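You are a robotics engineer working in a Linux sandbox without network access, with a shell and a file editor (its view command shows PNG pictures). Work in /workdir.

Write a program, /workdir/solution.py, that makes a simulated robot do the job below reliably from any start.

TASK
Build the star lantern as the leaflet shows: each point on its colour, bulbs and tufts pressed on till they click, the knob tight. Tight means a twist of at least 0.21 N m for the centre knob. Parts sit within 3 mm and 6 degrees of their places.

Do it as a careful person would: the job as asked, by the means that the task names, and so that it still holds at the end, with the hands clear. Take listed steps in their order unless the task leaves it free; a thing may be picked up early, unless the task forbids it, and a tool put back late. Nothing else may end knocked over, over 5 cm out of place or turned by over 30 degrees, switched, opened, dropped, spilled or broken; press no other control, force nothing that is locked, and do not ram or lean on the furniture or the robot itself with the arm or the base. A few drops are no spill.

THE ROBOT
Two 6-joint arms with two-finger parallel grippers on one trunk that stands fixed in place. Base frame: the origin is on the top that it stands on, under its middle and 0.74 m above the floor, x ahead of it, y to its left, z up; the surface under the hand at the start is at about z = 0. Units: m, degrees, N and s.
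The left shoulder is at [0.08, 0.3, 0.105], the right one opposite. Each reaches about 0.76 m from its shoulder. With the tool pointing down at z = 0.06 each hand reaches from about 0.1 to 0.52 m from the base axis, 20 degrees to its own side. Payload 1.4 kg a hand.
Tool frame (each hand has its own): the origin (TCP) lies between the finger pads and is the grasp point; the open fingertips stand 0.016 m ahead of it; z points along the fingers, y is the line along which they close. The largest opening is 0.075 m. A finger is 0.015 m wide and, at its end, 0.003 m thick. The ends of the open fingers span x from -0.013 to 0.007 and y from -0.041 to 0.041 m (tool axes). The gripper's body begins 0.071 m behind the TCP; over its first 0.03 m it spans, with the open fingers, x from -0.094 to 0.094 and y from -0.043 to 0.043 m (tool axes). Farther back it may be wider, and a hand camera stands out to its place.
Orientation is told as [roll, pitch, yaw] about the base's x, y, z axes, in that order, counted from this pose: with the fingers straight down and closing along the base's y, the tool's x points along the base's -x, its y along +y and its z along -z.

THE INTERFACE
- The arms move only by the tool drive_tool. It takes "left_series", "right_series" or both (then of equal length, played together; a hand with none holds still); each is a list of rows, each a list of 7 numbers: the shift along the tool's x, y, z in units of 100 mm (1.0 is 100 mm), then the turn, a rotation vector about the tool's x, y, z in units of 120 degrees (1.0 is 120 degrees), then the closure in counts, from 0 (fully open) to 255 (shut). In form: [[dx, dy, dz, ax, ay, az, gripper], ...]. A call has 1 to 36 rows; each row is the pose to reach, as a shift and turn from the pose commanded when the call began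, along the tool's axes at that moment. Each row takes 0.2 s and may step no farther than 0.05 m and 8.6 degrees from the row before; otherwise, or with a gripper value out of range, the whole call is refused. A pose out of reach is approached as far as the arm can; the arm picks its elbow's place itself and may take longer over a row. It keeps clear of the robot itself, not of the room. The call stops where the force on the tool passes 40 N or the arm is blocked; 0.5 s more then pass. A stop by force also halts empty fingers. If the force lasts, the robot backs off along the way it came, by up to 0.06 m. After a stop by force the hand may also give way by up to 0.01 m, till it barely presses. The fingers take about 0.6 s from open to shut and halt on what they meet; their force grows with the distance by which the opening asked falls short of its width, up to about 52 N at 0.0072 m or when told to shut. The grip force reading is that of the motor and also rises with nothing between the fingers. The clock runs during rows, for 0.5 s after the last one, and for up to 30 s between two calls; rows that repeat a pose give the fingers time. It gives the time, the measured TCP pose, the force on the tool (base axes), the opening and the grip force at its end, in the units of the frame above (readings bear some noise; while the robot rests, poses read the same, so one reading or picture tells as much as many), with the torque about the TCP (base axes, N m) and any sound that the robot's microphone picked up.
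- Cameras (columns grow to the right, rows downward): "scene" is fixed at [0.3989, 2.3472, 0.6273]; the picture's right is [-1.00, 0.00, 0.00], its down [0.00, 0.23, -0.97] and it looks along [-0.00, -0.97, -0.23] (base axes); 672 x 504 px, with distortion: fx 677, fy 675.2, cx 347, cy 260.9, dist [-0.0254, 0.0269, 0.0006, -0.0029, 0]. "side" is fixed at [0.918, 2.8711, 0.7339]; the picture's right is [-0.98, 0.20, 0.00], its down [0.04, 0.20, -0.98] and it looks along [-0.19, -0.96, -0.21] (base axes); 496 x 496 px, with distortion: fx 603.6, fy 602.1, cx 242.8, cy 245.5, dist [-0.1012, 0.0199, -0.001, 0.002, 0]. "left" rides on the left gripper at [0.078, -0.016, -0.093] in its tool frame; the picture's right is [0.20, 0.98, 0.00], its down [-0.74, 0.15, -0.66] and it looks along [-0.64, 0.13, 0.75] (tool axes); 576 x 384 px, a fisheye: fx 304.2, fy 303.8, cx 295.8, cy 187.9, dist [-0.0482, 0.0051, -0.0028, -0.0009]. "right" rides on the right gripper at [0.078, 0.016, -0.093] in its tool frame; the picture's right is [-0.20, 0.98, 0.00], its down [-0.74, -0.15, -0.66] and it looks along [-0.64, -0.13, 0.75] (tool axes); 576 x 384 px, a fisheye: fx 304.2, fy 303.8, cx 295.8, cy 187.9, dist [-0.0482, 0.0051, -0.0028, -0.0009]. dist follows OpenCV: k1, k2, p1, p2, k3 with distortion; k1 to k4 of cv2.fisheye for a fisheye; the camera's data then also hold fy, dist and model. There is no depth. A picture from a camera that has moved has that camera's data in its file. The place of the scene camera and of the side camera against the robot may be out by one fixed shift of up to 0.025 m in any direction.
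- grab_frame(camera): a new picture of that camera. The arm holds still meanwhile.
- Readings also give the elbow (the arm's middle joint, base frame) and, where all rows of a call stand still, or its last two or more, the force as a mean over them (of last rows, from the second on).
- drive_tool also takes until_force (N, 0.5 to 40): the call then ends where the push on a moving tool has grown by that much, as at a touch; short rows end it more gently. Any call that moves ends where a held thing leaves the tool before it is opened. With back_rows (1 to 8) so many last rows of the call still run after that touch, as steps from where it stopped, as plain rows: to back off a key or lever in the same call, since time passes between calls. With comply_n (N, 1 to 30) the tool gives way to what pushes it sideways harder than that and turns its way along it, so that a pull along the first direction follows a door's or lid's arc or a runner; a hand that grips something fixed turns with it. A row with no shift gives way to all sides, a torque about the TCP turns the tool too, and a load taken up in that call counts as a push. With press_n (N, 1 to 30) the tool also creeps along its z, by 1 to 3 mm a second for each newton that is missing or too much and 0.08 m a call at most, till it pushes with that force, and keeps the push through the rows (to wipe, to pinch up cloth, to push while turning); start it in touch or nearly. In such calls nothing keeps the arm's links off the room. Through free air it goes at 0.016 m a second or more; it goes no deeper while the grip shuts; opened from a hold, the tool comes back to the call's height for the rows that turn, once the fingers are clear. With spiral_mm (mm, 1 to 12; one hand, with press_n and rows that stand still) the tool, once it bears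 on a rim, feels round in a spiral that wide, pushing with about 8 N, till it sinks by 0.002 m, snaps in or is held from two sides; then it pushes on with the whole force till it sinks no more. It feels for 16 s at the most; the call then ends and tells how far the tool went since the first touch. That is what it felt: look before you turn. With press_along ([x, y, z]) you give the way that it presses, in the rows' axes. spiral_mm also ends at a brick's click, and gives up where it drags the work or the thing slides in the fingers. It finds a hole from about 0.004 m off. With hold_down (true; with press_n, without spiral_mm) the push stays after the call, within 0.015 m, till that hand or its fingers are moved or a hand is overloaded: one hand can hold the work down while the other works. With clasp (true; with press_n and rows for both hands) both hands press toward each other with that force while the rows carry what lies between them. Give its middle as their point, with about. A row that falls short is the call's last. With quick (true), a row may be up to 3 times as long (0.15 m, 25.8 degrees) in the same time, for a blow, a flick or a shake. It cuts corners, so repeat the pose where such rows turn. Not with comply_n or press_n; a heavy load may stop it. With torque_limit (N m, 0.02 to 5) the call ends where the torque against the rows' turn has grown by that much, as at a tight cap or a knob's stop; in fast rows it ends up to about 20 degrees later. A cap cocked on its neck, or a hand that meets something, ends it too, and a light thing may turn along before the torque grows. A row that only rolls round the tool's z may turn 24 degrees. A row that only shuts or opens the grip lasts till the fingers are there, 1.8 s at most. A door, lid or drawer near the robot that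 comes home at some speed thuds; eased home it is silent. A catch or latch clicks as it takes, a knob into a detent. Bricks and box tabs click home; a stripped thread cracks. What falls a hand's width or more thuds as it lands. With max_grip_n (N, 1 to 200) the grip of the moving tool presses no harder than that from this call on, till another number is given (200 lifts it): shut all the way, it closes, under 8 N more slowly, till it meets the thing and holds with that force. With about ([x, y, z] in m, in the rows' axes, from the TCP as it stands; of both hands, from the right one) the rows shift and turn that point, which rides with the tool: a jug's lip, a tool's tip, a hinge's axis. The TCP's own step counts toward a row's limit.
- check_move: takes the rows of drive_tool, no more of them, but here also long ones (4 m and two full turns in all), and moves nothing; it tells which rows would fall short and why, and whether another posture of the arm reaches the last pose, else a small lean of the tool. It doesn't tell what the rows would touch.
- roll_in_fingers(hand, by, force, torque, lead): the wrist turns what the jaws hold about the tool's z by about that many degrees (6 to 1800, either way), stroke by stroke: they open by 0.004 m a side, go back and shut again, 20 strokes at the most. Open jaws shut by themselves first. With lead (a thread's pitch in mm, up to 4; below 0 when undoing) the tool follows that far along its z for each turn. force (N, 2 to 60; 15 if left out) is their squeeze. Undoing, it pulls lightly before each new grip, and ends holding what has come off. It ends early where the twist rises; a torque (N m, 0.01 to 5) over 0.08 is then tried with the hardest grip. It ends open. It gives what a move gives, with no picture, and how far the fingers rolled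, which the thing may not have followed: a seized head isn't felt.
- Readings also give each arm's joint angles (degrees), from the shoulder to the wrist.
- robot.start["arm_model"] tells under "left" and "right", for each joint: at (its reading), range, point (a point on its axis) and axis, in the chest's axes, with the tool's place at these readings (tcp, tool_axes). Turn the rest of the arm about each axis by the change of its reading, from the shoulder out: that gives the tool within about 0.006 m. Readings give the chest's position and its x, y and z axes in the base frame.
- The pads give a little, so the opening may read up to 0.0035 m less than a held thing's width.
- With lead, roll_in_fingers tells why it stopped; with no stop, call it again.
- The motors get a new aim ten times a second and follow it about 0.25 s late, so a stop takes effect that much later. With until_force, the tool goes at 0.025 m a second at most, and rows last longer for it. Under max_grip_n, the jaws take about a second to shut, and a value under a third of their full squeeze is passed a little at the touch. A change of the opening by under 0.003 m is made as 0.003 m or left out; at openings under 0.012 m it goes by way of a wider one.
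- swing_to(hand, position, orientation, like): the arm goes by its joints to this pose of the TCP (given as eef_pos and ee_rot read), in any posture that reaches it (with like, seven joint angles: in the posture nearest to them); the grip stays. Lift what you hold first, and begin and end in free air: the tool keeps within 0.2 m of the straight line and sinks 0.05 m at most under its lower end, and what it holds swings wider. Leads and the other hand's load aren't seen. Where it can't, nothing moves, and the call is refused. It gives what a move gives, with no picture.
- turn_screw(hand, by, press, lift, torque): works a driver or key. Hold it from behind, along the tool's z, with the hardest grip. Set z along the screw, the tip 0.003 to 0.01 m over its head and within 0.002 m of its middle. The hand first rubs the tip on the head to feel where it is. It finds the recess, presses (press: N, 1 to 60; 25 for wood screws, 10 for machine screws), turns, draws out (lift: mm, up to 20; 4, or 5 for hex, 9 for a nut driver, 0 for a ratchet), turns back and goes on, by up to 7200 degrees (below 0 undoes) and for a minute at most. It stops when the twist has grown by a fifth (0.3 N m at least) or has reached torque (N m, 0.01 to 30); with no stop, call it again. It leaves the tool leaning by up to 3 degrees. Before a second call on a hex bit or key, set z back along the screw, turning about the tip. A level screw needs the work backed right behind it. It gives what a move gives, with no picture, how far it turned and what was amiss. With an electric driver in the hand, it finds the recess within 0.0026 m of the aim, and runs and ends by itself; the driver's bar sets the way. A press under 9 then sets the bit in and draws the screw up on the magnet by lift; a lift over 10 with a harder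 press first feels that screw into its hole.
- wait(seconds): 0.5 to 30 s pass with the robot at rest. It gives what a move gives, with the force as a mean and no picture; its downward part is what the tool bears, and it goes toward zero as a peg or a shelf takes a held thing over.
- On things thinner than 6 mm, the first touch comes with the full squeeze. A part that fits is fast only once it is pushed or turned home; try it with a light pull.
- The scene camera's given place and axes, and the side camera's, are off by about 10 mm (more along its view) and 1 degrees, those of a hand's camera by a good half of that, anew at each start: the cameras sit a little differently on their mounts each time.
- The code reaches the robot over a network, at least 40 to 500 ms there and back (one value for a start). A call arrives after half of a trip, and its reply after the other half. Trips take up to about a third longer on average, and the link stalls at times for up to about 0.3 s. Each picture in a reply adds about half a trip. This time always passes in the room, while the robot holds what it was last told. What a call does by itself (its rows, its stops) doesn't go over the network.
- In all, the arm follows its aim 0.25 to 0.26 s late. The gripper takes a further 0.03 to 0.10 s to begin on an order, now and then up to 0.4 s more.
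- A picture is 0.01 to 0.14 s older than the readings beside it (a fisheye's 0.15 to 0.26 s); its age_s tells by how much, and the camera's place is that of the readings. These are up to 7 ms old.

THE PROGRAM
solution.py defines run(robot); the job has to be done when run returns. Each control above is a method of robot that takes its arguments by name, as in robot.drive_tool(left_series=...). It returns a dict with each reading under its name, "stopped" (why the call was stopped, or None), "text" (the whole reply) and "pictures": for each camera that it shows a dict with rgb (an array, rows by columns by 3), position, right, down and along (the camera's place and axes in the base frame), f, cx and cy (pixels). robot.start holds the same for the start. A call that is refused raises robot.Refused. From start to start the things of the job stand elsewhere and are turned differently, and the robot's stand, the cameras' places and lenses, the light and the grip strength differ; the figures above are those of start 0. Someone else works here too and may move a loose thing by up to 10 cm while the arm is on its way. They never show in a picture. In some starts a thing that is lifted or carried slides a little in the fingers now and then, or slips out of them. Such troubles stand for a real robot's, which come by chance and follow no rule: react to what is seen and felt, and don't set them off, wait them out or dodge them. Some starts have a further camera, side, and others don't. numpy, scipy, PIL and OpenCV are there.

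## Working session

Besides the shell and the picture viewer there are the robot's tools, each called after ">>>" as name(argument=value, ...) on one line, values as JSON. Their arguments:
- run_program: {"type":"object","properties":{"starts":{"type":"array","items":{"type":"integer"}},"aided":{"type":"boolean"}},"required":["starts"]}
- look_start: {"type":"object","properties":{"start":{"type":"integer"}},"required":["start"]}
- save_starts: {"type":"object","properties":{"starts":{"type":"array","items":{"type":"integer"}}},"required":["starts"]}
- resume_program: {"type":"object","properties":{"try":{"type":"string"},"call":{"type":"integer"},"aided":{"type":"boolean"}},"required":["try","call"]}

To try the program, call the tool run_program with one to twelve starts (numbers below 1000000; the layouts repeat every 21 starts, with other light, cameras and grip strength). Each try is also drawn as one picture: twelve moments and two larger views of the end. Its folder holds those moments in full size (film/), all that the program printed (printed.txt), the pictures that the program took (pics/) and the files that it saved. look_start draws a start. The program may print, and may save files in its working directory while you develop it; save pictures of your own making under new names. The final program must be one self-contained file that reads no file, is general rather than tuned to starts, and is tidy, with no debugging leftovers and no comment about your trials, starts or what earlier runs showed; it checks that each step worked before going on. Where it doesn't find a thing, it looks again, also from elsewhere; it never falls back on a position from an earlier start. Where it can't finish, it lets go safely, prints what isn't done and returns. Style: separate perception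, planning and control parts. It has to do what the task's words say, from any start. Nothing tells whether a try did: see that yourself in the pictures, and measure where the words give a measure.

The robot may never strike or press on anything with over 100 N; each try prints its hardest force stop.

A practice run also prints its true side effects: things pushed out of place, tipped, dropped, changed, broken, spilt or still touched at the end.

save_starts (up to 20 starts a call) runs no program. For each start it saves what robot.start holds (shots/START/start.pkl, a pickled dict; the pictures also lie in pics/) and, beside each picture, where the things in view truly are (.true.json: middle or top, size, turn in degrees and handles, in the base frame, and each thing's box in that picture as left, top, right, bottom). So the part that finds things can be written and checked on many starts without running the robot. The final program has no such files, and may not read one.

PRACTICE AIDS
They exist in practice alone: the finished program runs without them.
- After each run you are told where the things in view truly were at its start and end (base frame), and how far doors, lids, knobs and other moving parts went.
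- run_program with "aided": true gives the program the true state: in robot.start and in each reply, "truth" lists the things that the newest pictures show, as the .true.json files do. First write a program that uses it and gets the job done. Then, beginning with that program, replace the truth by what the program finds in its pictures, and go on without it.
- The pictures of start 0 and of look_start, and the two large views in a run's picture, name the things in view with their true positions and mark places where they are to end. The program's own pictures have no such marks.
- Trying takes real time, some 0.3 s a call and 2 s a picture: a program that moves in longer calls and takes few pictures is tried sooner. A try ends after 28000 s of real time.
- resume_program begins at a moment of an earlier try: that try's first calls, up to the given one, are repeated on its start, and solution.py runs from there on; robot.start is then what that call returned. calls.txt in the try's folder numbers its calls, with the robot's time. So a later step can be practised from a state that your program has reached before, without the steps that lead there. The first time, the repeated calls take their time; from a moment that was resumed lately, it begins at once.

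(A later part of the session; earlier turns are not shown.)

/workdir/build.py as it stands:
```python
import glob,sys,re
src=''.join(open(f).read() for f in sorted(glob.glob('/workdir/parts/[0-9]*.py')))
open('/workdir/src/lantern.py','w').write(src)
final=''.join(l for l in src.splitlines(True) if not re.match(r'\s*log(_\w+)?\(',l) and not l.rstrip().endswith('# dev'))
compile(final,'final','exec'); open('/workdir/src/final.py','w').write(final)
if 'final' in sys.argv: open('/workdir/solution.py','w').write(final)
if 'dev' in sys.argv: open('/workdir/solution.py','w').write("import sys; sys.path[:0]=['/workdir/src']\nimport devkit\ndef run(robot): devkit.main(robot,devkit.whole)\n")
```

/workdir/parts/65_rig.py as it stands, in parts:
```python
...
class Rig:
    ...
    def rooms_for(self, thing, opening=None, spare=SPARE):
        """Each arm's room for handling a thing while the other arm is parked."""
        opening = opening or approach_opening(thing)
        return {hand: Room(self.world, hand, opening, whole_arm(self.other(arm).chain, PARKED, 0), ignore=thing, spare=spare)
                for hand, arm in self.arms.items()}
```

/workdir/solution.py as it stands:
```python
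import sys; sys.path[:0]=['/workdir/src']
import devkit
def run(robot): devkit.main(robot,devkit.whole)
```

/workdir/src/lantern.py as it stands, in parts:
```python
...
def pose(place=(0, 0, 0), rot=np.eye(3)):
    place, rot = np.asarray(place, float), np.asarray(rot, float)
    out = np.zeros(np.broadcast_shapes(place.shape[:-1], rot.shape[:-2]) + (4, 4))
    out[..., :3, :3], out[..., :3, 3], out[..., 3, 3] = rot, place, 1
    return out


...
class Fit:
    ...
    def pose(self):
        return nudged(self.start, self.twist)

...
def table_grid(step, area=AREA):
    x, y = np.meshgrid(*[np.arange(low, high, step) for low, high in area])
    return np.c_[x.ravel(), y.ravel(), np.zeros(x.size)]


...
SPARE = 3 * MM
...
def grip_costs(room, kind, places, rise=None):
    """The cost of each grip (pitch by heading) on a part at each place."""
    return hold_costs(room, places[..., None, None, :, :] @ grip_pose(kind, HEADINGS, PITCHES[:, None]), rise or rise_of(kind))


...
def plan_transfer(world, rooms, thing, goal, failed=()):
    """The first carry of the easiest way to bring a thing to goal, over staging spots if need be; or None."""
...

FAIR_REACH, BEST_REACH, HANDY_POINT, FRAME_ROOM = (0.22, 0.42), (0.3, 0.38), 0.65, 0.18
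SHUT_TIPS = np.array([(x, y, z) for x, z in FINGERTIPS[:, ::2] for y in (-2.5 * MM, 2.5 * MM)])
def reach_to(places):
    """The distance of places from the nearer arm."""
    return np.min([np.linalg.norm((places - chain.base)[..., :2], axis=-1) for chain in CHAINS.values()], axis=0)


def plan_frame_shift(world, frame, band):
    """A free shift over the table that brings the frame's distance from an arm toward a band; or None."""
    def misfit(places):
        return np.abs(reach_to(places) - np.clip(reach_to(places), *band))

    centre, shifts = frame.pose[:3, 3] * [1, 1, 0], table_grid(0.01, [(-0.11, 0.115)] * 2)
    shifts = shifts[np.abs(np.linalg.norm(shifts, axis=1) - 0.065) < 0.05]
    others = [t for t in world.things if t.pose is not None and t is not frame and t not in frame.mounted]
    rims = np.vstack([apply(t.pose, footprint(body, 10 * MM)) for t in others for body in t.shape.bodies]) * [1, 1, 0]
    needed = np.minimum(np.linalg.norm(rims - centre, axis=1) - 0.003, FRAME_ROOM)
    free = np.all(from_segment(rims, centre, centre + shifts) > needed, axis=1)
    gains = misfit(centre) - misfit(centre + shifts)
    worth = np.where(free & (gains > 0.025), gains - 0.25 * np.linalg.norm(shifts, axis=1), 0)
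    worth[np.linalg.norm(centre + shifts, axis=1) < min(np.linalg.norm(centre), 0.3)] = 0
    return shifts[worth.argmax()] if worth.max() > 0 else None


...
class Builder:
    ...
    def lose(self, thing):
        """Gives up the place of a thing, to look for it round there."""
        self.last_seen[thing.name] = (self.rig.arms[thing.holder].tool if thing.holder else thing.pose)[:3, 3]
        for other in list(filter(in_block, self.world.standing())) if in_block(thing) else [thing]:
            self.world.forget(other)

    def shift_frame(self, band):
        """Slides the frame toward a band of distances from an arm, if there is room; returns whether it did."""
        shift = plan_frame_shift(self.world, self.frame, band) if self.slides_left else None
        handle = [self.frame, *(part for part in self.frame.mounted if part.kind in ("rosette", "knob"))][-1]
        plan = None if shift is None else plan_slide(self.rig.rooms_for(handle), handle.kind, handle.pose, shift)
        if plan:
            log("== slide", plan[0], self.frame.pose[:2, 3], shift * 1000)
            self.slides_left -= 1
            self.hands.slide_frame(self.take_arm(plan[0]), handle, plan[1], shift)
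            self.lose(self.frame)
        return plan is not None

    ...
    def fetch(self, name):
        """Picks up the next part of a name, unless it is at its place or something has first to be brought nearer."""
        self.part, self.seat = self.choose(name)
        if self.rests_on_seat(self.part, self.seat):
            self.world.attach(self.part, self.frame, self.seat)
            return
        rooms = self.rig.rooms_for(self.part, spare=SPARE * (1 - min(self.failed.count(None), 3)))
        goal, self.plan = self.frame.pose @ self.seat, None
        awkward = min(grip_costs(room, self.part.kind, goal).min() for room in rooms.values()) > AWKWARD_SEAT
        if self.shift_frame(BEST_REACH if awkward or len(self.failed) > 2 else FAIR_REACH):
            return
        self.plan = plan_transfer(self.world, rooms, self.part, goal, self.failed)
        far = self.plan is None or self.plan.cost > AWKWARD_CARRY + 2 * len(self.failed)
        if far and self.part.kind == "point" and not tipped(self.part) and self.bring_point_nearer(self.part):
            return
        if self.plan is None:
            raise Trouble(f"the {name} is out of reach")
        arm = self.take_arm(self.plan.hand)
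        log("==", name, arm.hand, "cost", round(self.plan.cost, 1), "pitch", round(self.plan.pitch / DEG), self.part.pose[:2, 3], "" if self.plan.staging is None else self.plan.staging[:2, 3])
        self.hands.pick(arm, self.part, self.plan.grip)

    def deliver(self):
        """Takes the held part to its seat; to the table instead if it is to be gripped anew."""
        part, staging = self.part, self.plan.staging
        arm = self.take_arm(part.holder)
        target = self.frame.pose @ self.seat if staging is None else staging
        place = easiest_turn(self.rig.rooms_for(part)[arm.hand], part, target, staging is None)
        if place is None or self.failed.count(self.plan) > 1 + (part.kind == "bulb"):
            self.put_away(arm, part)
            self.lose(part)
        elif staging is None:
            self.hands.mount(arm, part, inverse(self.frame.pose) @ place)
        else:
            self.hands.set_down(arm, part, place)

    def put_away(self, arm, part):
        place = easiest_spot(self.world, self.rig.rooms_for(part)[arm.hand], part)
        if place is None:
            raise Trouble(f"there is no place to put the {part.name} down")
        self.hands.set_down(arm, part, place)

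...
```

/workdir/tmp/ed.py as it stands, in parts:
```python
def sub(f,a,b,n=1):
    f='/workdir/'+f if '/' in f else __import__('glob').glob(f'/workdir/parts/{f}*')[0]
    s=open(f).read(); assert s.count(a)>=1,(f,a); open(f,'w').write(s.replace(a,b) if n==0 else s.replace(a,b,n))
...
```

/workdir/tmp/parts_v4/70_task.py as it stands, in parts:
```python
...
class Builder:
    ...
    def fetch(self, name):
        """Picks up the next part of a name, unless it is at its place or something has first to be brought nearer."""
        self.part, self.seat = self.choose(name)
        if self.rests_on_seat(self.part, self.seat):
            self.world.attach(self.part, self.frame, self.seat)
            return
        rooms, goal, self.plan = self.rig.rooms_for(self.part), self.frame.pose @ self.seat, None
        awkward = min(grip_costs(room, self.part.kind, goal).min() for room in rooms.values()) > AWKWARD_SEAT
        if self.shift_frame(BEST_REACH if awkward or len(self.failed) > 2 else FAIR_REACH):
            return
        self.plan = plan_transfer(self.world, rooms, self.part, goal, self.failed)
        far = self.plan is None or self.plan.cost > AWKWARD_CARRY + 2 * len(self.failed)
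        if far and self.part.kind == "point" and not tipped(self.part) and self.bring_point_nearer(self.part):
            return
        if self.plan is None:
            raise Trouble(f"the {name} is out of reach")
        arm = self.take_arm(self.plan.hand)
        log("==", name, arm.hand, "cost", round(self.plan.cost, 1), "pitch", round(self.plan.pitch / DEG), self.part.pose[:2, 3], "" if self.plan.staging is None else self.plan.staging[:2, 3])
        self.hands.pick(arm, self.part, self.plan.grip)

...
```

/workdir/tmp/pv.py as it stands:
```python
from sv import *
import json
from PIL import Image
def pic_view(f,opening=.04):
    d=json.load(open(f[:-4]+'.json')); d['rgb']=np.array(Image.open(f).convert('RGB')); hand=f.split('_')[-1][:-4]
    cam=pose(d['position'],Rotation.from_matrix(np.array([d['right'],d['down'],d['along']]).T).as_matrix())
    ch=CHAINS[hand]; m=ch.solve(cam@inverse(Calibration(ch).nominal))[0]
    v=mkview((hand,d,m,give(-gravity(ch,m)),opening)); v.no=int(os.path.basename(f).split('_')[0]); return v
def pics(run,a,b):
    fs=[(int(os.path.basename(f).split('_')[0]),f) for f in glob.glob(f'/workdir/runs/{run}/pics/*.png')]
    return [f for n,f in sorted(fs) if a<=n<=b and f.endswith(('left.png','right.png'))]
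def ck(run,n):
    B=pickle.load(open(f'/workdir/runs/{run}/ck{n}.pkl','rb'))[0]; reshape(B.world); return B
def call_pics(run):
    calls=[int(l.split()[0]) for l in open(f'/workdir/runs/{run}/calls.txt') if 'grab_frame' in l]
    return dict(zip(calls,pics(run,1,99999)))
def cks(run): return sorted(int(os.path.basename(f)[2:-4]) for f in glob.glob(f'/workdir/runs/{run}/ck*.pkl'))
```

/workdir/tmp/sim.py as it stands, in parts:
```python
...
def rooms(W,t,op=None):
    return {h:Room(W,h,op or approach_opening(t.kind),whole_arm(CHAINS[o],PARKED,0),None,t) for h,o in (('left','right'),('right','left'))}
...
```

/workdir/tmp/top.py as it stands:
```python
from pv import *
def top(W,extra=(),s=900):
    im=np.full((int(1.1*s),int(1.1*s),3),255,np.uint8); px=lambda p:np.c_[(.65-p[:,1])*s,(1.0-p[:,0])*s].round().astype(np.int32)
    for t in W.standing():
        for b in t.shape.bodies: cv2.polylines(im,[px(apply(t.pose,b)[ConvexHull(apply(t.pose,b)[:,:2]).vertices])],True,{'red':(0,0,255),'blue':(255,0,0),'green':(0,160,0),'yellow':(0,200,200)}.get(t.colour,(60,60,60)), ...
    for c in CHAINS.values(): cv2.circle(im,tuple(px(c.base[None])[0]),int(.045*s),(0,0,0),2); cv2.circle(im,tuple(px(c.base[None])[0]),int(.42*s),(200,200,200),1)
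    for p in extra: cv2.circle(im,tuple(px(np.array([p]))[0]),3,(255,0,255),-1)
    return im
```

```bash
cd /workdir && cat parts/55_grips.py parts/50_room.py
```

```text
# =============================================================================
# Planning: grips
# =============================================================================

# How each kind is held: height of the fingertips on it, its width there (mm), and the squeeze (N).
GRIPS = {"bulb": (13.0, 18.0, 30), "point": (50.0, 15.7, 50), "rosette": (8.0, 27.7, 40),
         "knob": (3.5, 29.8, 50), "tuft": (6.0, 27.0, 30), "frame": (62.0, 7.5, 25)}
FINGERTIPS = np.array([FINGER["tip"], FINGER["tip_back"]]) * [MM, 0, MM]
PAD, HEEL = np.array([0, 0, 9 * MM]), np.array([[-92 * MM, 0, -53 * MM]])
PITCHES = np.arange(-150, 151, 5) * DEG


def grip_pose(kind, heading, pitch):
    """The tool's pose in the axes of a part that it holds."""
    rot = tool_turn(heading, pitch)
    place = -rot @ PAD
    place[..., 2] = GRIPS[kind][0] * MM - (rot @ FINGERTIPS.T)[..., 2, :].min(-1)
    return pose(place, rot)


def above_table(tool):
    """A tool pose, raised if its fingertips would touch the table."""
    return shifted(tool, UP * max(3 * MM - apply(tool, FINGERTIPS)[:, 2].min(), 0))


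def squeezed(held):
    """A part's pose in the tool's axes once the pads have drawn its axis between them."""
    axis = held[:3, 2]
    held = pose(PAD, Rotation.from_rotvec(np.cross(axis, unit(axis * [1, 0, 1]))).as_matrix()) @ pose(-PAD) @ held
    return shifted(held, [0, -held[1, 3], 0])


def tipped(thing):
    return lean_of(thing.pose) > 30 * DEG


def approach_opening(thing):
    """How far the fingers open for a thing; less for a fallen one, which may lie close to others."""
    return (GRIPS[thing.kind][1] + (11 if tipped(thing) and not thing.holder else 18)) * MM


def rise_of(kind):
    """How far the hand comes straight down on a part."""
    return 0.06 if kind == "point" else 0.04


def pitch_of(tools):
    return np.arctan2(-tools[..., 2, 0], -tools[..., 2, 2])


def tool_costs(room, tools, rise):
    """How awkward it is for one arm to come down by rise on each tool pose; inf where it fails."""
    low, low_margin = room.arm.solve(shifted(tools, UP * 0.008))
    high, high_margin = room.arm.solve(shifted(tools, UP * rise))
    margin = np.minimum(low_margin, high_margin)
    costs = np.full(margin.shape, np.inf)
    ok = margin > 2.5 * DEG
    if ok.any():
        gap = np.minimum(room.gap(low[ok]), room.gap(high[ok]) - 0.004)
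        body = np.minimum(room.body_gap(low[ok]), room.body_gap(high[ok]))
        cost = ((pitch_of(tools[ok]) - 10 * DEG) / (35 * DEG)) ** 2
        cost += (low[ok][:, 4] / (45 * DEG)) ** 2 + (low[ok][:, 5] / (130 * DEG)) ** 2
        cost += 3 * np.exp(-margin[ok] / (4 * DEG)) + 12 * np.exp(-gap / 0.004) + 8 * np.exp(-body / 0.014)
        costs[ok] = np.where((gap > room.spare) & (body > 0), cost, np.inf)
    return costs


def hold_costs(room, tools, rise):
    """The same for a hand that grips: its fingers have to close level, and it must not lean onto the table."""
    ok = (np.abs(tools[..., 2, 1]) < 0.18) & (np.abs(pitch_of(tools) - 12 * DEG) < 56 * DEG)
    ok[ok] = apply(tools[ok], HEEL)[:, 0, 2] > 2 * MM
    costs = np.full(ok.shape, np.inf)
    costs[ok] = tool_costs(room, tools[ok], rise)
    return costs


def grip_costs(room, kind, places, rise=None):
    """The cost of each grip (pitch by heading) on a part at each place."""
    return hold_costs(room, places[..., None, None, :, :] @ grip_pose(kind, HEADINGS, PITCHES[:, None]), rise or rise_of(kind))


def too_slanted(kind, pitch):
    """Whether a kind has to be pressed on, and the wrist cannot do so at that pitch."""
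    return (kind in PRESSED) & (np.abs(pitch - 12 * DEG) > 36 * DEG)


def with_first_turn(kind, costs):
    """Costs by heading at a seat; the knob also needs the headings of its first turn."""
    return np.max([np.roll(costs, k, -1) for k in range(4 if kind == "knob" else 1)], axis=0)


def staging_spots(world, thing, rest):
    """Places between the things at which one of them can be set down in a rest, and the turns in which it fits at each."""
    others = np.array([t.home[:2] for t in world.things if t.home is not None])
    cells = table_grid(0.045, zip(others.min(0), others.max(0)))
    cells = cells[over_cloud(cells, others, 0.02)]
    places = pose(cells[:, None]) @ TURNS @ rest
    points = apply(pose(cells[:, None]) @ TURNS, cover_of(apply(rest, thing.shape.corners))).reshape(-1, 3)
    blocked = taken(world.standing(but=thing), points, 0.02) | (np.hypot(*points.T[:2]) < 0.08)
    blocked |= np.all(np.abs(np.abs(points[:, :2]) - [0.06, 0.3]) < [0.07, 0.125], axis=1)
    fits = ~blocked.reshape(len(cells), len(HEADINGS), -1).any(2)
    return places[fits.any(1)], fits[fits.any(1)]


def lying_rests(thing):
    """The rests of a thing on its side, first the one that is most like its present pose."""
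    return sorted((rest for rest in thing.shape.rests if abs(rest[2, 2]) < 0.5), key=lambda rest: -rest[2, :3] @ thing.pose[2, :3])


@dataclass(eq=False)
class Transfer:
    """One carry of a part: the hand, its grip in the part's axes, and the staging place unless it goes to its seat."""

    hand: str
    pitch: float
    grip: np.ndarray
    staging: np.ndarray | None
    cost: float


@dataclass
class Stroke:
    """How a hand turns the knob: from a heading, clockwise by sweep."""

    hand: str
    pitch: float
    heading: float
    sweep: float


def shunned(hand, failed):
    """Extra costs, by pitch, of grips like those of the plans that have failed."""
    return sum((1.5 * (np.abs(PITCHES - plan.pitch) < 8 * DEG) for plan in failed if plan and plan.hand == hand), 0 * PITCHES)


EXTRA_CARRY = 2.5


def stagings(world, rooms, thing, yaw):
    """Poses in which a thing can be set down to be gripped anew, and the costs of its grips there by hand."""
    places, costs = [], []
    for turns, fits in zip(*staging_spots(world, thing, flat_pose(0, 0, yaw))):
        first = np.array([grip_costs(room, thing.kind, turns[0]) for room in rooms.values()])
        places += list(turns[fits])
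        costs += [np.roll(first, -k, -1) for k in np.flatnonzero(fits)]
    for rest in lying_rests(thing)[:int(tipped(thing))]:
        spots = list(zip(*staging_spots(world, thing, rest)))
        for turns, fits in spots[::len(spots) // 25 + 1]:
            places += list(turns[fits])
            costs += list(np.stack([grip_costs(room, thing.kind, turns[fits]) for room in rooms.values()], 1))
    return np.array(places), np.array(costs, np.float32)


def plan_transfer(world, rooms, thing, goal, failed=()):
    """The first carry of the easiest way to bring a thing to goal, over staging spots if need be; or None."""
    def costs_at(place):
        return np.array([grip_costs(room, thing.kind, place) for room in rooms.values()])

    def any_way(costs):
        return np.broadcast_to(costs.min(-1, keepdims=True), costs.shape) if thing.shape.round else costs

    source = costs_at(thing.pose) + np.array([shunned(hand, failed) for hand in rooms])[..., None]
    onward = at_goal = any_way(with_first_turn(thing.kind, costs_at(goal))) + 2 * EXTRA_CARRY * too_slanted(thing.kind, PITCHES)[:, None]
    if (source + onward).min() > EXTRA_CARRY + 1:
        places, staged = stagings(world, rooms, thing, yaw_of(goal))
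        for _ in range(3 if len(places) else 0):
            extra = EXTRA_CARRY * (1 + 3 * (thing.kind == "bulb") * (places[:, 2, 2] > 0.5))
            via = any_way(staged) + (extra + (any_way(staged) + onward).min((1, 2, 3)))[:, None, None, None]
            onward = np.minimum(at_goal, via.min(0))
    total = source + onward
    if not np.isfinite(total.min()):
        return None
    best = hand, pitch, heading = np.unravel_index(total.argmin(), total.shape)
    staging = places[via[:, hand, pitch, heading].argmin()] if onward[best] < at_goal[best] else None
    return Transfer(list(rooms)[hand], PITCHES[pitch], grip_pose(thing.kind, HEADINGS[heading], PITCHES[pitch]), staging, total.min())


def easiest_turn(room, thing, place, at_seat):
    """The pose at a place that is the easiest for the hand that holds a thing; None if it cannot get there."""
    places = place @ (TURNS if thing.shape.round else TURNS[:1])
    costs = hold_costs(room, places @ inverse(thing.pose), rise_of(thing.kind))
    costs = with_first_turn(thing.kind, costs) if at_seat else costs
    return places[costs.argmin()] if np.isfinite(costs.min()) else None


def easiest_spot(world, room, thing):
    """The free pose on the table that is the easiest for the hand that holds a thing, upright if it can be; or None."""
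    for rest in [pose()] + lying_rests(thing):
        places, fits = staging_spots(world, thing, rest)
        places = (places[fits][:, None] @ TURNS[::12 if thing.shape.round else 24]).reshape(-1, 4, 4)
        costs = hold_costs(room, places @ inverse(thing.pose), rise_of(thing.kind))
        if np.isfinite(costs).any():
            return places[costs.argmin()]
    return None


def plan_stroke(rooms, knob, failed=()):
    """The best stroke for turning the knob; or None."""
    offers = []
    for hand, room in rooms.items():
        costs = grip_costs(room, knob.kind, pose(knob.pose[:3, 3]), rise=0.015)
        for pitch, row, extra in zip(PITCHES, costs, shunned(hand, failed)):
            for first, heading in enumerate(HEADINGS):
                run = list(itertools.takewhile(lambda cost: cost < 6.5, np.roll(row[::-1], first + 1)[:14]))
                if len(run) > 2:
                    offers.append((len(run) - 1.5 * (np.mean(run) + extra), Stroke(hand, pitch, heading, (len(run) - 1) * HEADINGS[1])))
    return max(offers, key=lambda offer: offer[0], default=(0, None))[1]


# =============================================================================
# Planning: free room and routes
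# =============================================================================

# Balls that fill one finger, row by row: z, first and last x, distance from the pad, radius (mm).
FINGER_ROWS = ((11.5, -6, 6, 1.5, 2.5), (6, -10, 5, 2, 3), (-1, -16, 4, 3, 3.5), (-9, -22, 3, 4, 4.5),
               (-19, -29, 1, 6, 6.5), (-31, -38, -1, 9, 9), (-45, -48, -4, 12, 11.5), (-63, -80, -5, 14, 14))
JOINT_EFFORT = np.array([2, 2, 1.5, 1, 0.7, 0.5])
SPARE = 3 * MM


def hand_balls(side, opening, coarse=False):
    """Balls (x, y, z, radius) that fill the hand, in the tool's axes."""
    balls = [(x, s * (opening / MM / 2 + y), z, r) for z, back, front, y, r in FINGER_ROWS for s in (-1, 1)
             for x in np.linspace(back, front, int((front - back) / (1.6 * r)) + 2)]
    if coarse:
        balls = [(-10, 0, -20, 55), (-50, 0, -55, 60)]
    balls += [(x, y, -84, 24) for x in (-72, -44, -12) for y in (-24, 24)]
    balls += [(-44, 0, -125, 33), (-44, 0, -165, 35), (79, -16 * side, -94, 19), (50, -10 * side, -112, 18), (12, 0, -120, 20)]
    return np.array(balls) * MM


def load_balls(thing, held):
    """Small balls on the underside and the corners of a thing that has the pose held in the tool's axes."""
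    points = apply(held, np.vstack([cover_of(thing.shape.corners), thing.shape.corners[::3]]))
    return np.c_[points, np.zeros(len(points))]


def arm_balls(chain, angles, carried):
    """Centres and radii of the balls that the tool carries, followed by those of the arm."""
    places, rots = chain.links(angles)
    motor = rots[3][..., 0] * 0.06
    arm = [places[3], places[3] + motor, places[3] - motor] + [places[1] + (places[2] - places[1]) * s for s in (1, 0.66, 0.33, 0)]
    centres = np.concatenate([apply(pose(places[4], rots[5]), carried[:, :3]), np.stack(arm, -2)], -2)
    return centres, np.r_[carried[:, 3], 0.04, 0.035, 0.035, 0.045, 0.04, 0.04, 0.05]


def whole_arm(chain, angles, opening):
    """Centres and radii of balls that roughly fill an arm from its foot to its fingers."""
    centres, radii = arm_balls(chain, angles, hand_balls(chain.side, opening, coarse=True))
    shoulder, elbow = chain.links(angles)[0][:2]
    upper = np.vstack([np.linspace(chain.base * [1, 1, 0], shoulder, 3), np.linspace(shoulder, elbow, 6)[1:-1]])
    return np.vstack([centres, upper]), np.r_[radii, np.full(len(upper), 0.038)]


def from_segment(points, a, b):
    a, b = np.asarray(a, float)[..., None, :], np.asarray(b, float)[..., None, :]
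    share = np.clip(((points - a) * (b - a)).sum(-1) / ((b - a) ** 2).sum(-1), 0, 1)
    return np.linalg.norm(points - a - share[..., None] * (b - a), axis=-1)


class Room:
    """The room that one arm has among the things, the other arm and the robot's body.

    The arm keeps above floor, and near the trunk for as long as the wall is not found.
    A grip has to leave a gap of spare to all things.
    """

    ENOUGH, NEAR = 0.035, np.array([0.39, 0.43])

    def __init__(self, world, hand, opening, other, load=None, ignore=None, floor=0.0, spare=SPARE):
        self.arm, self.other, self.floor, self.spare = world.arms[hand], other, floor, spare
        self.walled = any(thing.kind == "leaflet" and thing.pose is None for thing in world.things)
        self.carried = hand_balls(self.arm.chain.side, opening)
        self.laden, self.margin = load is not None, 0.022 if load is None else 0.017
        if self.laden:
            self.carried = np.vstack([self.carried, load])
        self.obstacles = [(thing.shape, thing.pose) for thing in world.standing(but=ignore)]

    def body_gap(self, angles):
        """The distance from the robot's own body, by a rough model of it."""
        chain = self.arm.chain
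        centres, radii = arm_balls(chain, angles, self.carried)
        places = chain.links(angles)[0]
        own = np.minimum(from_segment(centres, chain.base * [1, 1, 0], chain.base) - 0.045,
                         from_segment(centres, places[0], places[1]) - 0.042)
        own[..., -4:] = 1
        plates = np.linalg.norm((np.abs(centres * [1, chain.side, 1] - [0.06, 0.3, 0]) - [0.035, 0.1, 0.02]).clip(0), axis=-1)
        mast = np.minimum(from_segment(centres, (-0.007, 0, 0), (-0.007, 0, 0.055)) - 0.05,
                          from_segment(centres, (0, 0, 0.05), (-0.18, 0, 0.6)) - 0.028)
        return (np.minimum(np.minimum(own, plates), mast) - radii).min(-1)

    def gap(self, angles):
        """The distance from the table, the things and the other arm, up to ENOUGH."""
        centres, radii = arm_balls(self.arm.chain, angles, self.carried)
        points, radii = apply(self.arm.base, centres.reshape(-1, 3)), np.tile(radii, len(centres))
        gaps = np.minimum(points[:, 2] - radii - self.floor, self.ENOUGH)
        if self.walled:
            gaps = np.minimum(gaps, (self.NEAR - np.abs(points[:, :2])).min(1) - radii)
        for shape, place in self.obstacles:
            near = np.flatnonzero(np.linalg.norm(points - place[:3, 3], axis=1) < shape.extent + radii + self.ENOUGH)
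            local = apply(inverse(place), points[near])
            low = local[:, 2] < shape.height + radii[near] + self.ENOUGH
            near, local = near[low], local[low]
            for faces in shape.faces if len(near) else ():
                gaps[near] = np.minimum(gaps[near], (local @ faces[:, :3].T + faces[:, 3]).max(1) - radii[near])
        for centre, radius in zip(*self.other):
            gaps = np.minimum(gaps, np.linalg.norm(points - centre, axis=1) - radii - radius - 0.02)
        return gaps.reshape(len(centres), -1).min(1)

    def clearance(self, angles):
        return np.minimum(self.gap(angles), self.body_gap(angles))

    def any_nodes(self, start, goal, spread, rng):
        """Joint values scattered round the straight way."""
        chain = self.arm.chain
        nodes = start + (goal - start) * rng.uniform(-0.2, 1.2, (400, 1)).clip(0, 1)
        nodes += rng.normal(0, spread, (400, 6)) * rng.uniform(0.3, 1, (400, 1)) * [0.6, 1, 1, 1, 1, 1]
        return np.clip(nodes, np.maximum(chain.low + 6 * DEG, [-9, -9, 28 * DEG, -9, -1.2, -9]),
                       np.minimum(chain.high - 6 * DEG, [9, 9, 9, 9, 1.2, 9]))

    def level_nodes(self, start, goal, rng):
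        """Joint values round the straight way at which the tool leans as at the goal, and is not much higher."""
        chain = self.arm.chain
        ends, tools = chain.tool(np.array([start, goal])), chain.tool(self.any_nodes(start, goal, 0.4, rng).repeat(3, 0))
        tools[:, 2, 3] = rng.uniform(ends[:, 2, 3].min(), ends[:, 2, 3].max() + 0.06, len(tools))
        tools[:, :3, :3] = turn(2, bearing(tools[:, :3, 1]) - bearing(ends[1, :3, 1])) @ ends[1, :3, :3]
        nodes, margins = chain.solve(tools)
        return nodes[margins > 2 * DEG]

    def route(self, start, goal, rng):
        """Joint waypoints of a short free way from start to goal, or None. A load stays level if it can."""
        ends = np.array([start, goal])
        slack, ups = self.clearance(ends) - 0.002, self.arm.chain.tool(ends)[:, 2, :3]

        def free(a, b, lean):
            steps = np.linspace(a, b, int(np.abs(a - b).max() / (2 * DEG)) + 2)
            if np.linalg.norm(self.arm.chain.tool(steps)[:, 2, :3] - ups[1], axis=1).max() > np.linalg.norm(ups[0] - ups[1]) + lean:
                return False
            relief = slack + 0.06 * np.abs(steps[:, None] - ends).max(2)
            return np.all(self.clearance(steps) > np.minimum(relief.min(1), self.margin))

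        for spread, lean in [(None, 10 * DEG), (None, 20 * DEG)] * self.laden + [(0.25, np.inf), (0.5, np.inf), (0.8, np.inf)]:
            if free(start, goal, lean):
                return ends
            nodes = self.any_nodes(start, goal, spread, rng) if spread else self.level_nodes(start, goal, rng)
            nodes = np.vstack([ends, nodes[self.clearance(nodes) > self.margin + 0.005][:120]])
            way = shortest_way(nodes, partial(free, lean=lean))
            if way is not None:
                return way
        return None


def shortest_way(nodes, free):
    """The shortest chain of joint values from the first node to the second whose every step is free; or None."""
    lengths = np.linalg.norm((nodes[:, None] - nodes) * JOINT_EFFORT, axis=2) ** 1.1 + 0.1
    proven = set()
    for _ in range(120):
        before = dijkstra(lengths, indices=1, return_predecessors=True)[1]
        way = [0]
        while way[-1] != 1 and before[way[-1]] >= 0:
            way.append(before[way[-1]])
        if way[-1] != 1:
            break
        for a, b in sorted(set(itertools.pairwise(way)) - proven):
            if not free(nodes[a], nodes[b]):
                lengths[a, b] = lengths[b, a] = 0
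                break
            proven.add((a, b))
        else:
            return nodes[way]
    return None
```

```bash
cd /workdir/tmp && cat ed.py && python - <<'EOF'
from ed import *
sub('57','FAIR_REACH, BEST_REACH, HANDY_POINT, FRAME_ROOM = (0.22, 0.42), (0.3, 0.38), 0.65, 0.18','FAIR_REACH, BEST_REACH, HANDY_POINT, FRAME_ROOM, LONGEST_SLIDE = (0.22, 0.42), (0.3, 0.38), 0.65, 0.18, 0.115')
sub('57','''    """A free shift over the table that brings the frame's distance from an arm toward a band; or None."""''','''    """The first leg of a free shift over the table that brings the frame's distance from an arm toward a band; or None."""''')
sub('57','''table_grid(0.01, [(-0.11, 0.115)] * 2)
    shifts = shifts[np.abs(np.linalg.norm(shifts, axis=1) - 0.065) < 0.05]
''','''table_grid(0.01, [(-0.23, 0.235)] * 2)
    shifts = shifts[np.abs(np.linalg.norm(shifts, axis=1) - 0.015 - LONGEST_SLIDE) < LONGEST_SLIDE]
''')
sub('57','''    return shifts[worth.argmax()] if worth.max() > 0 else None
''','''    best = shifts[worth.argmax()]
    return best / np.ceil(np.linalg.norm(best) / LONGEST_SLIDE) if worth.max() > 0 else None
''')
EOF
cd /workdir && python build.py dev && cd tmp && cat > t3.py <<'EOF'
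from top import *
import sys,time
for run in sys.argv[1:]:
    for n in cks(run):
        b=ck(run,n)
        if b.frame.pose is None: continue
        t=time.process_time()
        r=[plan_frame_shift(b.world,b.frame,band) for band in (FAIR_REACH,BEST_REACH)]
        print(run,n,b.steps[:1],b.frame.pose[:2,3].round(3),reach_to(b.frame.pose[:3,3]).round(3),[None if x is None else (x[:2]*1000).round().tolist() for x in r],round(time.process_time()-t,2))
EOF
python t3.py 045_start114
```

```text
def sub(f,a,b,n=1):
    f='/workdir/'+f if '/' in f else __import__('glob').glob(f'/workdir/parts/{f}*')[0]
    s=open(f).read(); assert s.count(a)>=1,(f,a); open(f,'w').write(s.replace(a,b) if n==0 else s.replace(a,b,n))
def between(f,a,b,new):
    f='/workdir/'+f if '/' in f else __import__('glob').glob(f'/workdir/parts/{f}*')[0]
    s=open(f).read(); i=s.index(a); j=s.index(b,i) if b else len(s); open(f,'w').write(s[:i]+new+s[j:])
045_start114 44 ['bulb'] [ 0.55 -0.02] 0.562 [[-5.0, 75.0], [-5.0, 75.0]] 0.49
045_start114 97 ['bulb'] [0.54 0.08] 0.526 [None, None] 0.37
045_start114 141 ['bulb'] [0.53 0.08] 0.524 [None, None] 0.38
045_start114 199 ['bulb'] [0.54 0.08] 0.525 [None, None] 0.34
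045_start114 238 ['bulb'] [0.54 0.08] 0.524 [None, None] 0.36
045_start114 279 ['yellow point'] [0.54 0.08] 0.528 [None, None] 0.43
045_start114 321 ['red point'] [0.54 0.08] 0.524 [None, None] 0.33
045_start114 393 ['white point'] [0.53 0.08] 0.524 [None, None] 0.3
045_start114 527 ['blue point'] [0.53 0.07] 0.522 [None, None] 0.28
045_start114 591 ['green point'] [0.53 0.07] 0.523 [None, None] 0.31
045_start114 679 ['rosette'] [0.53 0.08] 0.521 [None, None] 0.27
045_start114 703 ['knob'] [0.53 0.08] 0.522 [None, None] 0.32
045_start114 751 ['tightening'] [0.53 0.07] 0.524 [None, None] 0.26
045_start114 986 ['tuft'] [0.53 0.07] 0.52 [None, None] 0.26
045_start114 1020 ['tuft'] [0.53 0.07] 0.521 [None, None] 0.27
045_start114 1060 ['tuft'] [0.53 0.07] 0.52 [None, None] 0.26
045_start114 1117 ['tuft'] [0.53 0.07] 0.522 [None, None] 0.26
045_start114 1188 ['tuft'] [0.53 0.08] 0.52 [[-40.0, -55.0], [-40.0, -55.0]] 0.25
```

```bash
cd /workdir/tmp && python - <<'EOF'
from top import *
cv2.imwrite('a.png',np.hstack([top(ck('045_start114',n).world,s=520) for n in (44,527,986)]))
EOF
```

```text
(no output)
```

View /workdir/tmp/a.png

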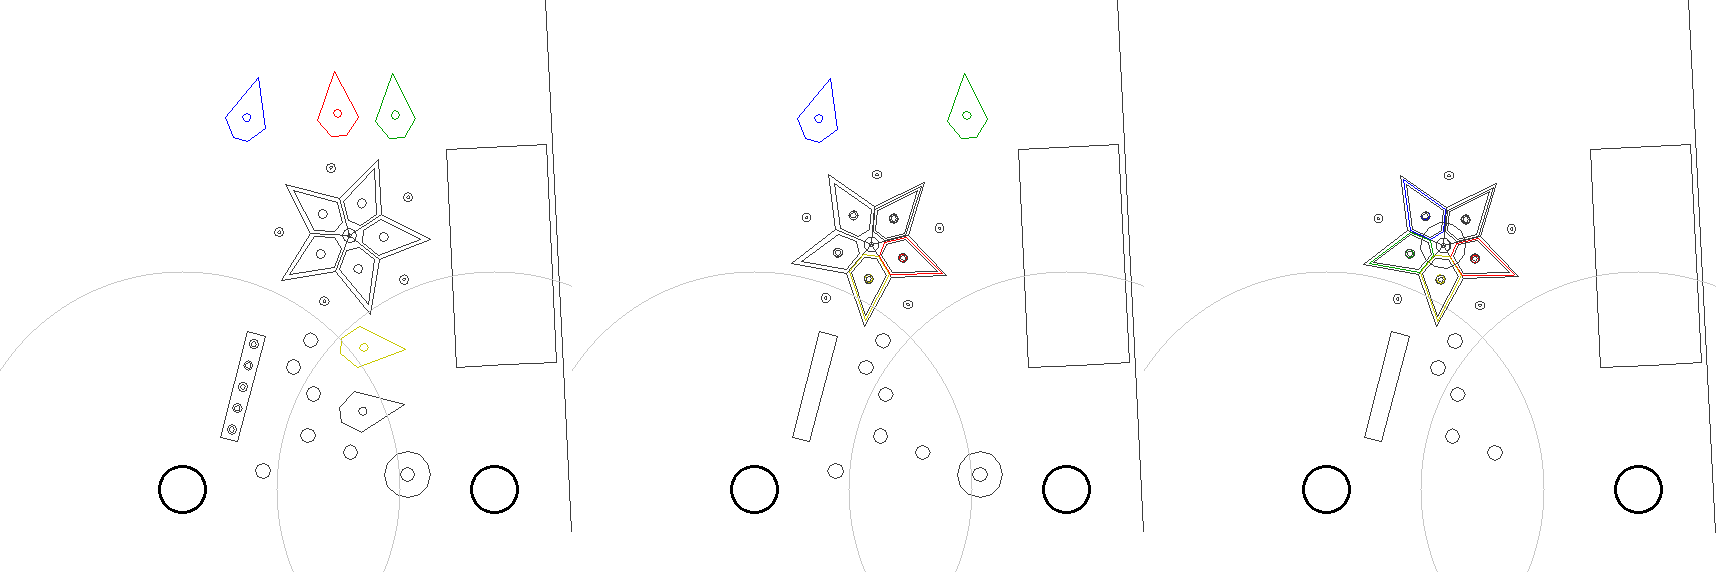

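```bash
cd /workdir/tmp && python - <<'EOF'
from ed import *
sub('57','FAIR_REACH, BEST_REACH, HANDY_POINT, FRAME_ROOM, LONGEST_SLIDE = (0.22, 0.42), (0.3, 0.38), 0.65, 0.18, 0.115',
'''# Aims for the frame: its least and greatest distance from an arm, and the gain that a metre of sliding has to bring.
FAIR_REACH, BEST_REACH = (0.22, 0.42, 0.25), (0.3, 0.38, 0.08)
HANDY_POINT, FRAME_ROOM, LONGEST_SLIDE = 0.65, 0.18, 0.115''')
sub('57','def plan_frame_shift(world, frame, band):','def plan_frame_shift(world, frame, least, greatest, toll):')
sub('57',"toward a band; or None.","toward an aim; or None.")
sub('57','np.clip(reach_to(places), *band)','np.clip(reach_to(places), least, greatest)')
sub('57','gains - 0.25 * np.linalg.norm','gains - toll * np.linalg.norm')
sub('70','''    def shift_frame(self, band):
        """Slides the frame toward a band of distances from an arm, if there is room; returns whether it did."""
        shift = plan_frame_shift(self.world, self.frame, band)''','''    def shift_frame(self, aim):
        """Slides the frame to where an arm reaches it better, if there is room; returns whether it did."""
        shift = plan_frame_shift(self.world, self.frame, *aim)''')
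EOF
cd /workdir && python build.py dev && cd tmp && sed -i 's/b.frame,band)/b.frame,*band)/' t3.py && python t3.py 045_start114 045_start121 044_start103 044_start85 | awk '{$NF=""; print}'
```

```text
045_start114 44 ['bulb'] [ 0.55 -0.02] 0.562 [[-5.0, 75.0], [0.0, 77.0]] 
045_start114 97 ['bulb'] [0.54 0.08] 0.526 [None, [5.0, 70.0]] 
045_start114 141 ['bulb'] [0.53 0.08] 0.524 [None, [10.0, 90.0]] 
045_start114 199 ['bulb'] [0.54 0.08] 0.525 [None, [5.0, 60.0]] 
045_start114 238 ['bulb'] [0.54 0.08] 0.524 [None, [5.0, 60.0]] 
045_start114 279 ['yellow point'] [0.54 0.08] 0.528 [None, [5.0, 90.0]] 
045_start114 321 ['red point'] [0.54 0.08] 0.524 [None, [10.0, 110.0]] 
045_start114 393 ['white point'] [0.53 0.08] 0.524 [None, [10.0, 110.0]] 
045_start114 527 ['blue point'] [0.53 0.07] 0.522 [None, None] 
045_start114 591 ['green point'] [0.53 0.07] 0.523 [None, [10.0, 90.0]] 
045_start114 679 ['rosette'] [0.53 0.08] 0.521 [None, [10.0, 75.0]] 
045_start114 703 ['knob'] [0.53 0.08] 0.522 [None, [10.0, 75.0]] 
045_start114 751 ['tightening'] [0.53 0.07] 0.524 [None, [10.0, 95.0]] 
045_start114 986 ['tuft'] [0.53 0.07] 0.52 [None, None] 
045_start114 1020 ['tuft'] [0.53 0.07] 0.521 [None, None] 
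045_start114 1060 ['tuft'] [0.53 0.07] 0.52 [None, None] 
045_start114 1117 ['tuft'] [0.53 0.07] 0.522 [None, [10.0, 75.0]] 
045_start114 1188 ['tuft'] [0.53 0.08] 0.52 [[-40.0, -55.0], [-40.0, -55.0]] 
045_start121 65 ['bulb'] [0.54 0.03] 0.55 [[-60.0, -90.0], [-60.0, -90.0]] 
045_start121 132 ['bulb'] [ 0.48 -0.05] 0.493 [None, None] 
045_start121 164 ['bulb'] [ 0.48 -0.05] 0.492 [None, None] 
045_start121 200 ['bulb'] [ 0.49 -0.05] 0.493 [None, None] 
045_start121 241 ['bulb'] [ 0.49 -0.05] 0.493 [None, None] 
045_start121 276 ['yellow point'] [ 0.49 -0.05] 0.493 [None, None] 
045_start121 306 ['red point'] [ 0.48 -0.05] 0.493 [[-30.0, -10.0], [-30.0, -10.0]] 
045_start121 396 ['white point'] [ 0.47 -0.06] 0.475 [None, None] 
045_start121 449 ['blue point'] [ 0.47 -0.06] 0.473 [None, None] 
045_start121 525 ['green point'] [ 0.47 -0.06] 0.473 [None, None] 
045_start121 585 ['rosette'] [ 0.47 -0.06] 0.474 [None, None] 
045_start121 610 ['knob'] [ 0.47 -0.06] 0.475 [None, None] 
045_start121 636 ['tightening'] [ 0.47 -0.06] 0.474 [None, None] 
045_start121 879 ['tuft'] [ 0.47 -0.06] 0.475 [None, None] 
045_start121 908 ['tuft'] [ 0.47 -0.06] 0.474 [None, None] 
045_start121 946 ['tuft'] [ 0.47 -0.06] 0.473 [None, None] 
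045_start121 978 ['tuft'] [ 0.47 -0.06] 0.474 [None, None] 
045_start121 1031 ['tuft'] [ 0.47 -0.06] 0.474 [None, None] 
045_start121 1094 [] [ 0.47 -0.06] 0.473 [[-70.0, 0.0], [-60.0, 0.0]] 
044_start103 44 ['bulb'] [ 0.49 -0.07] 0.492 [None, None] 
044_start103 84 ['bulb'] [ 0.49 -0.07] 0.491 [None, None] 
044_start103 138 ['bulb'] [ 0.49 -0.07] 0.492 [None, None] 
044_start103 181 ['bulb'] [ 0.49 -0.07] 0.492 [None, None] 
044_start103 228 ['bulb'] [ 0.49 -0.07] 0.492 [None, None] 
044_start103 285 ['yellow point'] [ 0.49 -0.07] 0.491 [None, None] 
044_start103 320 ['red point'] [ 0.49 -0.07] 0.491 [None, None] 
044_start103 444 ['white point'] [ 0.49 -0.07] 0.493 [None, None] 
044_start103 502 ['blue point'] [ 0.49 -0.07] 0.493 [None, None] 
044_start103 559 ['green point'] [ 0.49 -0.07] 0.492 [None, None] 
044_start103 618 ['rosette'] [ 0.49 -0.07] 0.492 [None, None] 
044_start103 669 ['knob'] [ 0.49 -0.07] 0.492 [None, None] 
044_start103 716 ['tightening'] [ 0.49 -0.07] 0.492 [None, None] 
044_start103 998 ['tuft'] [ 0.5 -0.07] 0.494 [None, None] 
044_start103 1040 ['tuft'] [ 0.5 -0.07] 0.495 [None, [0.0, 77.0]] 
044_start103 1075 ['tuft'] [ 0.5 -0.07] 0.494 [None, [0.0, 77.0]] 
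044_start103 1120 ['tuft'] [ 0.5 -0.07] 0.494 [None, [0.0, 77.0]] 
044_start103 1154 ['tuft'] [ 0.49 -0.07] 0.494 [None, [0.0, 77.0]] 
044_start103 1203 [] [ 0.5 -0.07] 0.496 [[-80.0, -20.0], [-65.0, -10.0]] 
044_start85 45 ['bulb'] [ 0.51 -0.06] 0.507 [None, None] 
044_start85 91 ['bulb'] [ 0.51 -0.06] 0.507 [None, None] 
044_start85 125 ['bulb'] [ 0.51 -0.06] 0.506 [None, None] 
044_start85 166 ['bulb'] [ 0.51 -0.06] 0.506 [None, None] 
044_start85 199 ['bulb'] [ 0.51 -0.06] 0.507 [None, None] 
044_start85 235 ['yellow point'] [ 0.51 -0.06] 0.508 [None, None] 
044_start85 263 ['red point'] [ 0.51 -0.06] 0.506 [[-40.0, -20.0], [-40.0, -20.0]] 
044_start85 336 ['white point'] [ 0.48 -0.08] 0.474 [None, None] 
044_start85 378 ['blue point'] [ 0.48 -0.08] 0.473 [None, None] 
044_start85 448 ['green point'] [ 0.48 -0.08] 0.473 [None, None] 
044_start85 503 ['rosette'] [ 0.48 -0.08] 0.473 [None, None] 
044_start85 530 ['knob'] [ 0.48 -0.08] 0.474 [None, None] 
044_start85 561 ['tightening'] [ 0.48 -0.08] 0.473 [None, None] 
044_start85 793 ['tuft'] [ 0.48 -0.08] 0.473 [None, None] 
044_start85 854 ['tuft'] [ 0.48 -0.08] 0.472 [[-50.0, 0.0], [-50.0, 0.0]] 
044_start85 908 ['tuft'] [ 0.44 -0.07] 0.443 [None, None] 
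044_start85 945 ['tuft'] [ 0.44 -0.08] 0.443 [None, None] 
044_start85 983 ['tuft'] [ 0.44 -0.07] 0.443 [None, None] 
044_start85 1041 [] [ 0.44 -0.08] 0.442 [None, None] 
```

```bash
cd /workdir/tmp && python - <<'EOF'
from ed import *
sub('57','''# Aims for the frame: its least and greatest distance from an arm, and the gain that a metre of sliding has to bring.
FAIR_REACH, BEST_REACH = (0.22, 0.42, 0.25), (0.3, 0.38, 0.08)
HANDY_POINT, FRAME_ROOM, LONGEST_SLIDE = 0.65, 0.18, 0.115''','''FAIR_REACH, BEST_REACH, HANDY_POINT, FRAME_ROOM, LONGEST_SLIDE = (0.22, 0.42), (0.3, 0.38), 0.65, 0.18, 0.115''')
sub('57','def plan_frame_shift(world, frame, least, greatest, toll):','def plan_frame_shift(world, frame, band, need):')
sub('57','''    """The first leg of a free shift over the table that brings the frame's distance from an arm toward an aim; or None."""''',
'''    """The first leg of a free shift that brings the frame's distance from an arm toward a band; or None.

    The greater the need, the longer the way that a gain is worth.
    """''')
sub('57','np.clip(reach_to(places), least, greatest)','np.clip(reach_to(places), *band)')
sub('57','gains - toll * np.linalg.norm','gains - 0.25 / need * np.linalg.norm')
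sub('70','''    def shift_frame(self, aim):
        """Slides the frame to where an arm reaches it better, if there is room; returns whether it did."""
        shift = plan_frame_shift(self.world, self.frame, *aim)''','''    def shift_frame(self, band):
        """Slides the frame toward a band of distances from an arm, if there is room; returns whether it did."""
        shift = plan_frame_shift(self.world, self.frame, band, 1 + len(self.failed))''')
sub('70','''        rooms = self.rig.rooms_for(self.part, spare=SPARE * (1 - min(self.failed.count(None), 3)))
        goal, self.plan = self.frame.pose @ self.seat, None
''','''        rooms, goal, self.plan = self.rig.rooms_for(self.part), self.frame.pose @ self.seat, None
''')
sub('70','''        self.plan = plan_transfer(self.world, rooms, self.part, goal, self.failed)
''','''        picking = self.rig.rooms_for(self.part, spare=SPARE * (1 - min(self.failed.count(None), 3)))
        self.plan = plan_transfer(self.world, picking, rooms, self.part, goal, self.failed)
''')
sub('70','''            self.put_away(arm, part)
            self.lose(part)
''','''            self.put_away(arm, part)
            self.lose(part)
            self.failed.append(self.plan)
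''')
sub('55','''def plan_transfer(world, rooms, thing, goal, failed=()):
    """The first carry of the easiest way to bring a thing to goal, over staging spots if need be; or None."""
    def costs_at(place):
        return np.array([grip_costs(room, thing.kind, place) for room in rooms.values()])
''','''def plan_transfer(world, picking, rooms, thing, goal, failed=()):
    """The first carry of the easiest way to bring a thing to goal, over staging spots if need be; or None.

    The arms' rooms in picking hold for the first grip, those in rooms from then on.
    """
    def costs_at(place, rooms=rooms):
        return np.array([grip_costs(room, thing.kind, place) for room in rooms.values()])
''')
sub('55','source = costs_at(thing.pose) +','source = costs_at(thing.pose, picking) +')
EOF
cd /workdir && python build.py dev && cd tmp && cat > t3.py <<'EOF'
from top import *
import sys,time
for run in sys.argv[1:]:
    for n in cks(run):
        b=ck(run,n)
        if b.frame.pose is None: continue
        r=[plan_frame_shift(b.world,b.frame,*band) for band in ((FAIR_REACH,1),(BEST_REACH,1),(BEST_REACH,4))]
        if any(x is not None for x in r): print(run,n,b.steps[:1],b.frame.pose[:2,3].round(3),reach_to(b.frame.pose[:3,3]).round(3),[None if x is None else (x[:2]*1000).round().tolist() for x in r])
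EOF
ls ../runs | grep "^045" | tr '\n' ' '; cat ../parts/65_rig.py; grep -n "plan_transfer" *.py | head
```

```text
045_start105 045_start107 045_start108 045_start109 045_start110 045_start111 045_start112 045_start114 045_start115 045_start116 045_start121 045_start123 

PARKED = np.array([0, -35, 105, 70, 0, 0]) * DEG
TRAVEL_FLOOR, SEARCH_FLOOR, LANTERN_HEIGHT = 0.02, 0.07, 0.085
NUDGE = np.array([MM, MM, 0, 0, 0, 0.5 * DEG])


def parked(arm):
    return np.abs(arm.angles - PARKED).max() < 12 * DEG


class Rig:
    """Both arms among the things: moves that keep clear, and looks that keep the world up to date."""

    def __init__(self, robot, world):
        self.robot, self.world = robot, world
        self.arms = {hand: Arm(robot, hand, world) for hand in CHAINS}
        self.frame, self.leaflet, self.block = (next(t for t in world.things if t.kind == k) for k in ("frame", "leaflet", "block"))
        self.rng = np.random.default_rng(0)
        self.samples, self.view = {}, None

    def other(self, arm):
        return next(other for other in self.arms.values() if other is not arm)

    def held(self, arm):
        return next((thing for thing in self.world.things if thing.holder == arm.hand), None)

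    def room(self, arm, floor=TRAVEL_FLOOR):
        other, held = self.other(arm), self.held(arm)
        if self.frame.pose is None and self.frame.mounted:
            floor = LANTERN_HEIGHT
        balls = whole_arm(other.chain, other.angles, other.opening)
        return Room(self.world, arm.hand, arm.opening, balls, held and load_balls(held, held.pose), floor=floor)

    def go(self, arm, choices, floor=TRAVEL_FLOOR):
        """Takes the arm to the first of these joint values that it gets to."""
        room = self.room(arm, floor)
        for angles in choices[:4]:
            route = room.route(arm.angles, angles, self.rng)
            if route is not None and arm.travel(route):
                return
        raise Trouble("there is no free way for the arm")

    def hover(self, arm, tool):
        """Takes the hand to a little above a tool pose."""
        angles, margins = arm.calibration.solve(np.array([shifted(tool, UP * h) for h in (0.04, 0.025, 0.012, 0)]))
        self.go(arm, angles[(margins > DEG) & (self.room(arm).body_gap(angles) > 0)])

    def face(self, arm, thing, sample):
        """Turns the arm's camera on a thing; sample is a view by it with the hand as it is."""
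        self.go(arm, lookouts_on(self.world, self.room(arm, SEARCH_FLOOR), sample, arm.angles, thing, self.rng), SEARCH_FLOOR)

    def look(self, arm, *things):
        """Takes a picture and fits these things and the lantern in it; returns the fits of the first one's landmarks."""
        self.view = arm.view()
        landmarks = [t for t in self.frame.landmarks if t.pose is not None and expected(self.world, self.view, t)]
        fits = {thing: track(self.world, self.view, thing) for thing in dict.fromkeys((*landmarks, *things))}
        return [fits[thing] for thing in things[0].landmarks if thing in fits]

    def sees(self, arm, *things):
        """Whether a new picture bears out the first of these things."""
        return any(fit.good for fit in self.look(arm, *things))

    def watch(self, arm, *things):
        """Looks at the work in hand, and gives it up if two pictures show that the first of these things has gone."""
        for _ in range(2):
            if max((fit.match for fit in self.look(arm, *things) if fit.count > 20), default=1) > 0.35:
                return
        raise Missing(things[0])

    def verify(self, arm, thing, *others):
        """Makes sure that a thing is where it is thought to be, if need be from elsewhere; returns whether the arm has stayed."""
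        for attempt in range(4):
            if attempt > 1:
                self.face(arm, thing, self.view)
            self.world.loosen(thing, NUDGE / 2 if thing is self.frame and not attempt else 4 * NUDGE)
            if self.sees(arm, thing, *others):
                return attempt < 2
        raise Missing(thing)

    def approach(self, arm, tool, thing, *others):
        """Takes the hand over the pose tool() and makes sure of the thing there."""
        self.hover(arm, tool())
        if not self.verify(arm, thing, *others):
            self.hover(arm, tool())

    def park(self, arm, floor=TRAVEL_FLOOR):
        if not parked(arm):
            self.go(arm, [PARKED] * 3, floor)

    def rooms_for(self, thing, opening=None, spare=SPARE):
        """Each arm's room for handling a thing while the other arm is parked."""
        opening = opening or approach_opening(thing)
        return {hand: Room(self.world, hand, opening, whole_arm(self.other(arm).chain, PARKED, 0), ignore=thing, spare=spare)
                for hand, arm in self.arms.items()}
b1.py:16:        tr=plan_transfer(W,sim.rooms(W,t),t,fr.pose@SEATS['red point'][0]); print(tr and (tr.hand,tr.pitch/DEG,tr.cost))
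e7.py:83:def plan_transfer(world, rooms, thing, goal, failed=()):
final_038.py:1550:def plan_transfer(world, rooms, thing, goal, failed=()):
final_038.py:2473:        self.plan = plan_transfer(self.world, rooms, self.part, goal, self.failed)
sim.py:30:            tr=plan_transfer(W,rooms(W,t),t,goal)
simf.py:12:                tr=plan_transfer(W,rooms(W,t),t,goal)
t2.py:5:    t0=time.process_time(); rooms=B.rig.rooms_for(t,spare=SPARE*(1-n)); p=plan_transfer(W,rooms,t,B.frame.pose@SEATS['tuft'][0]); print(n,p and (p.hand,round(p.pitch/DEG),p.cost,p.staging is not None and p.staging[:3,2:]),time.process_time()-t0)
t7.py:10:    part,seat=B.choose(name); goal=B.frame.pose@seat; tr=plan_transfer(W,rig.rooms_for(part),part,goal)
```

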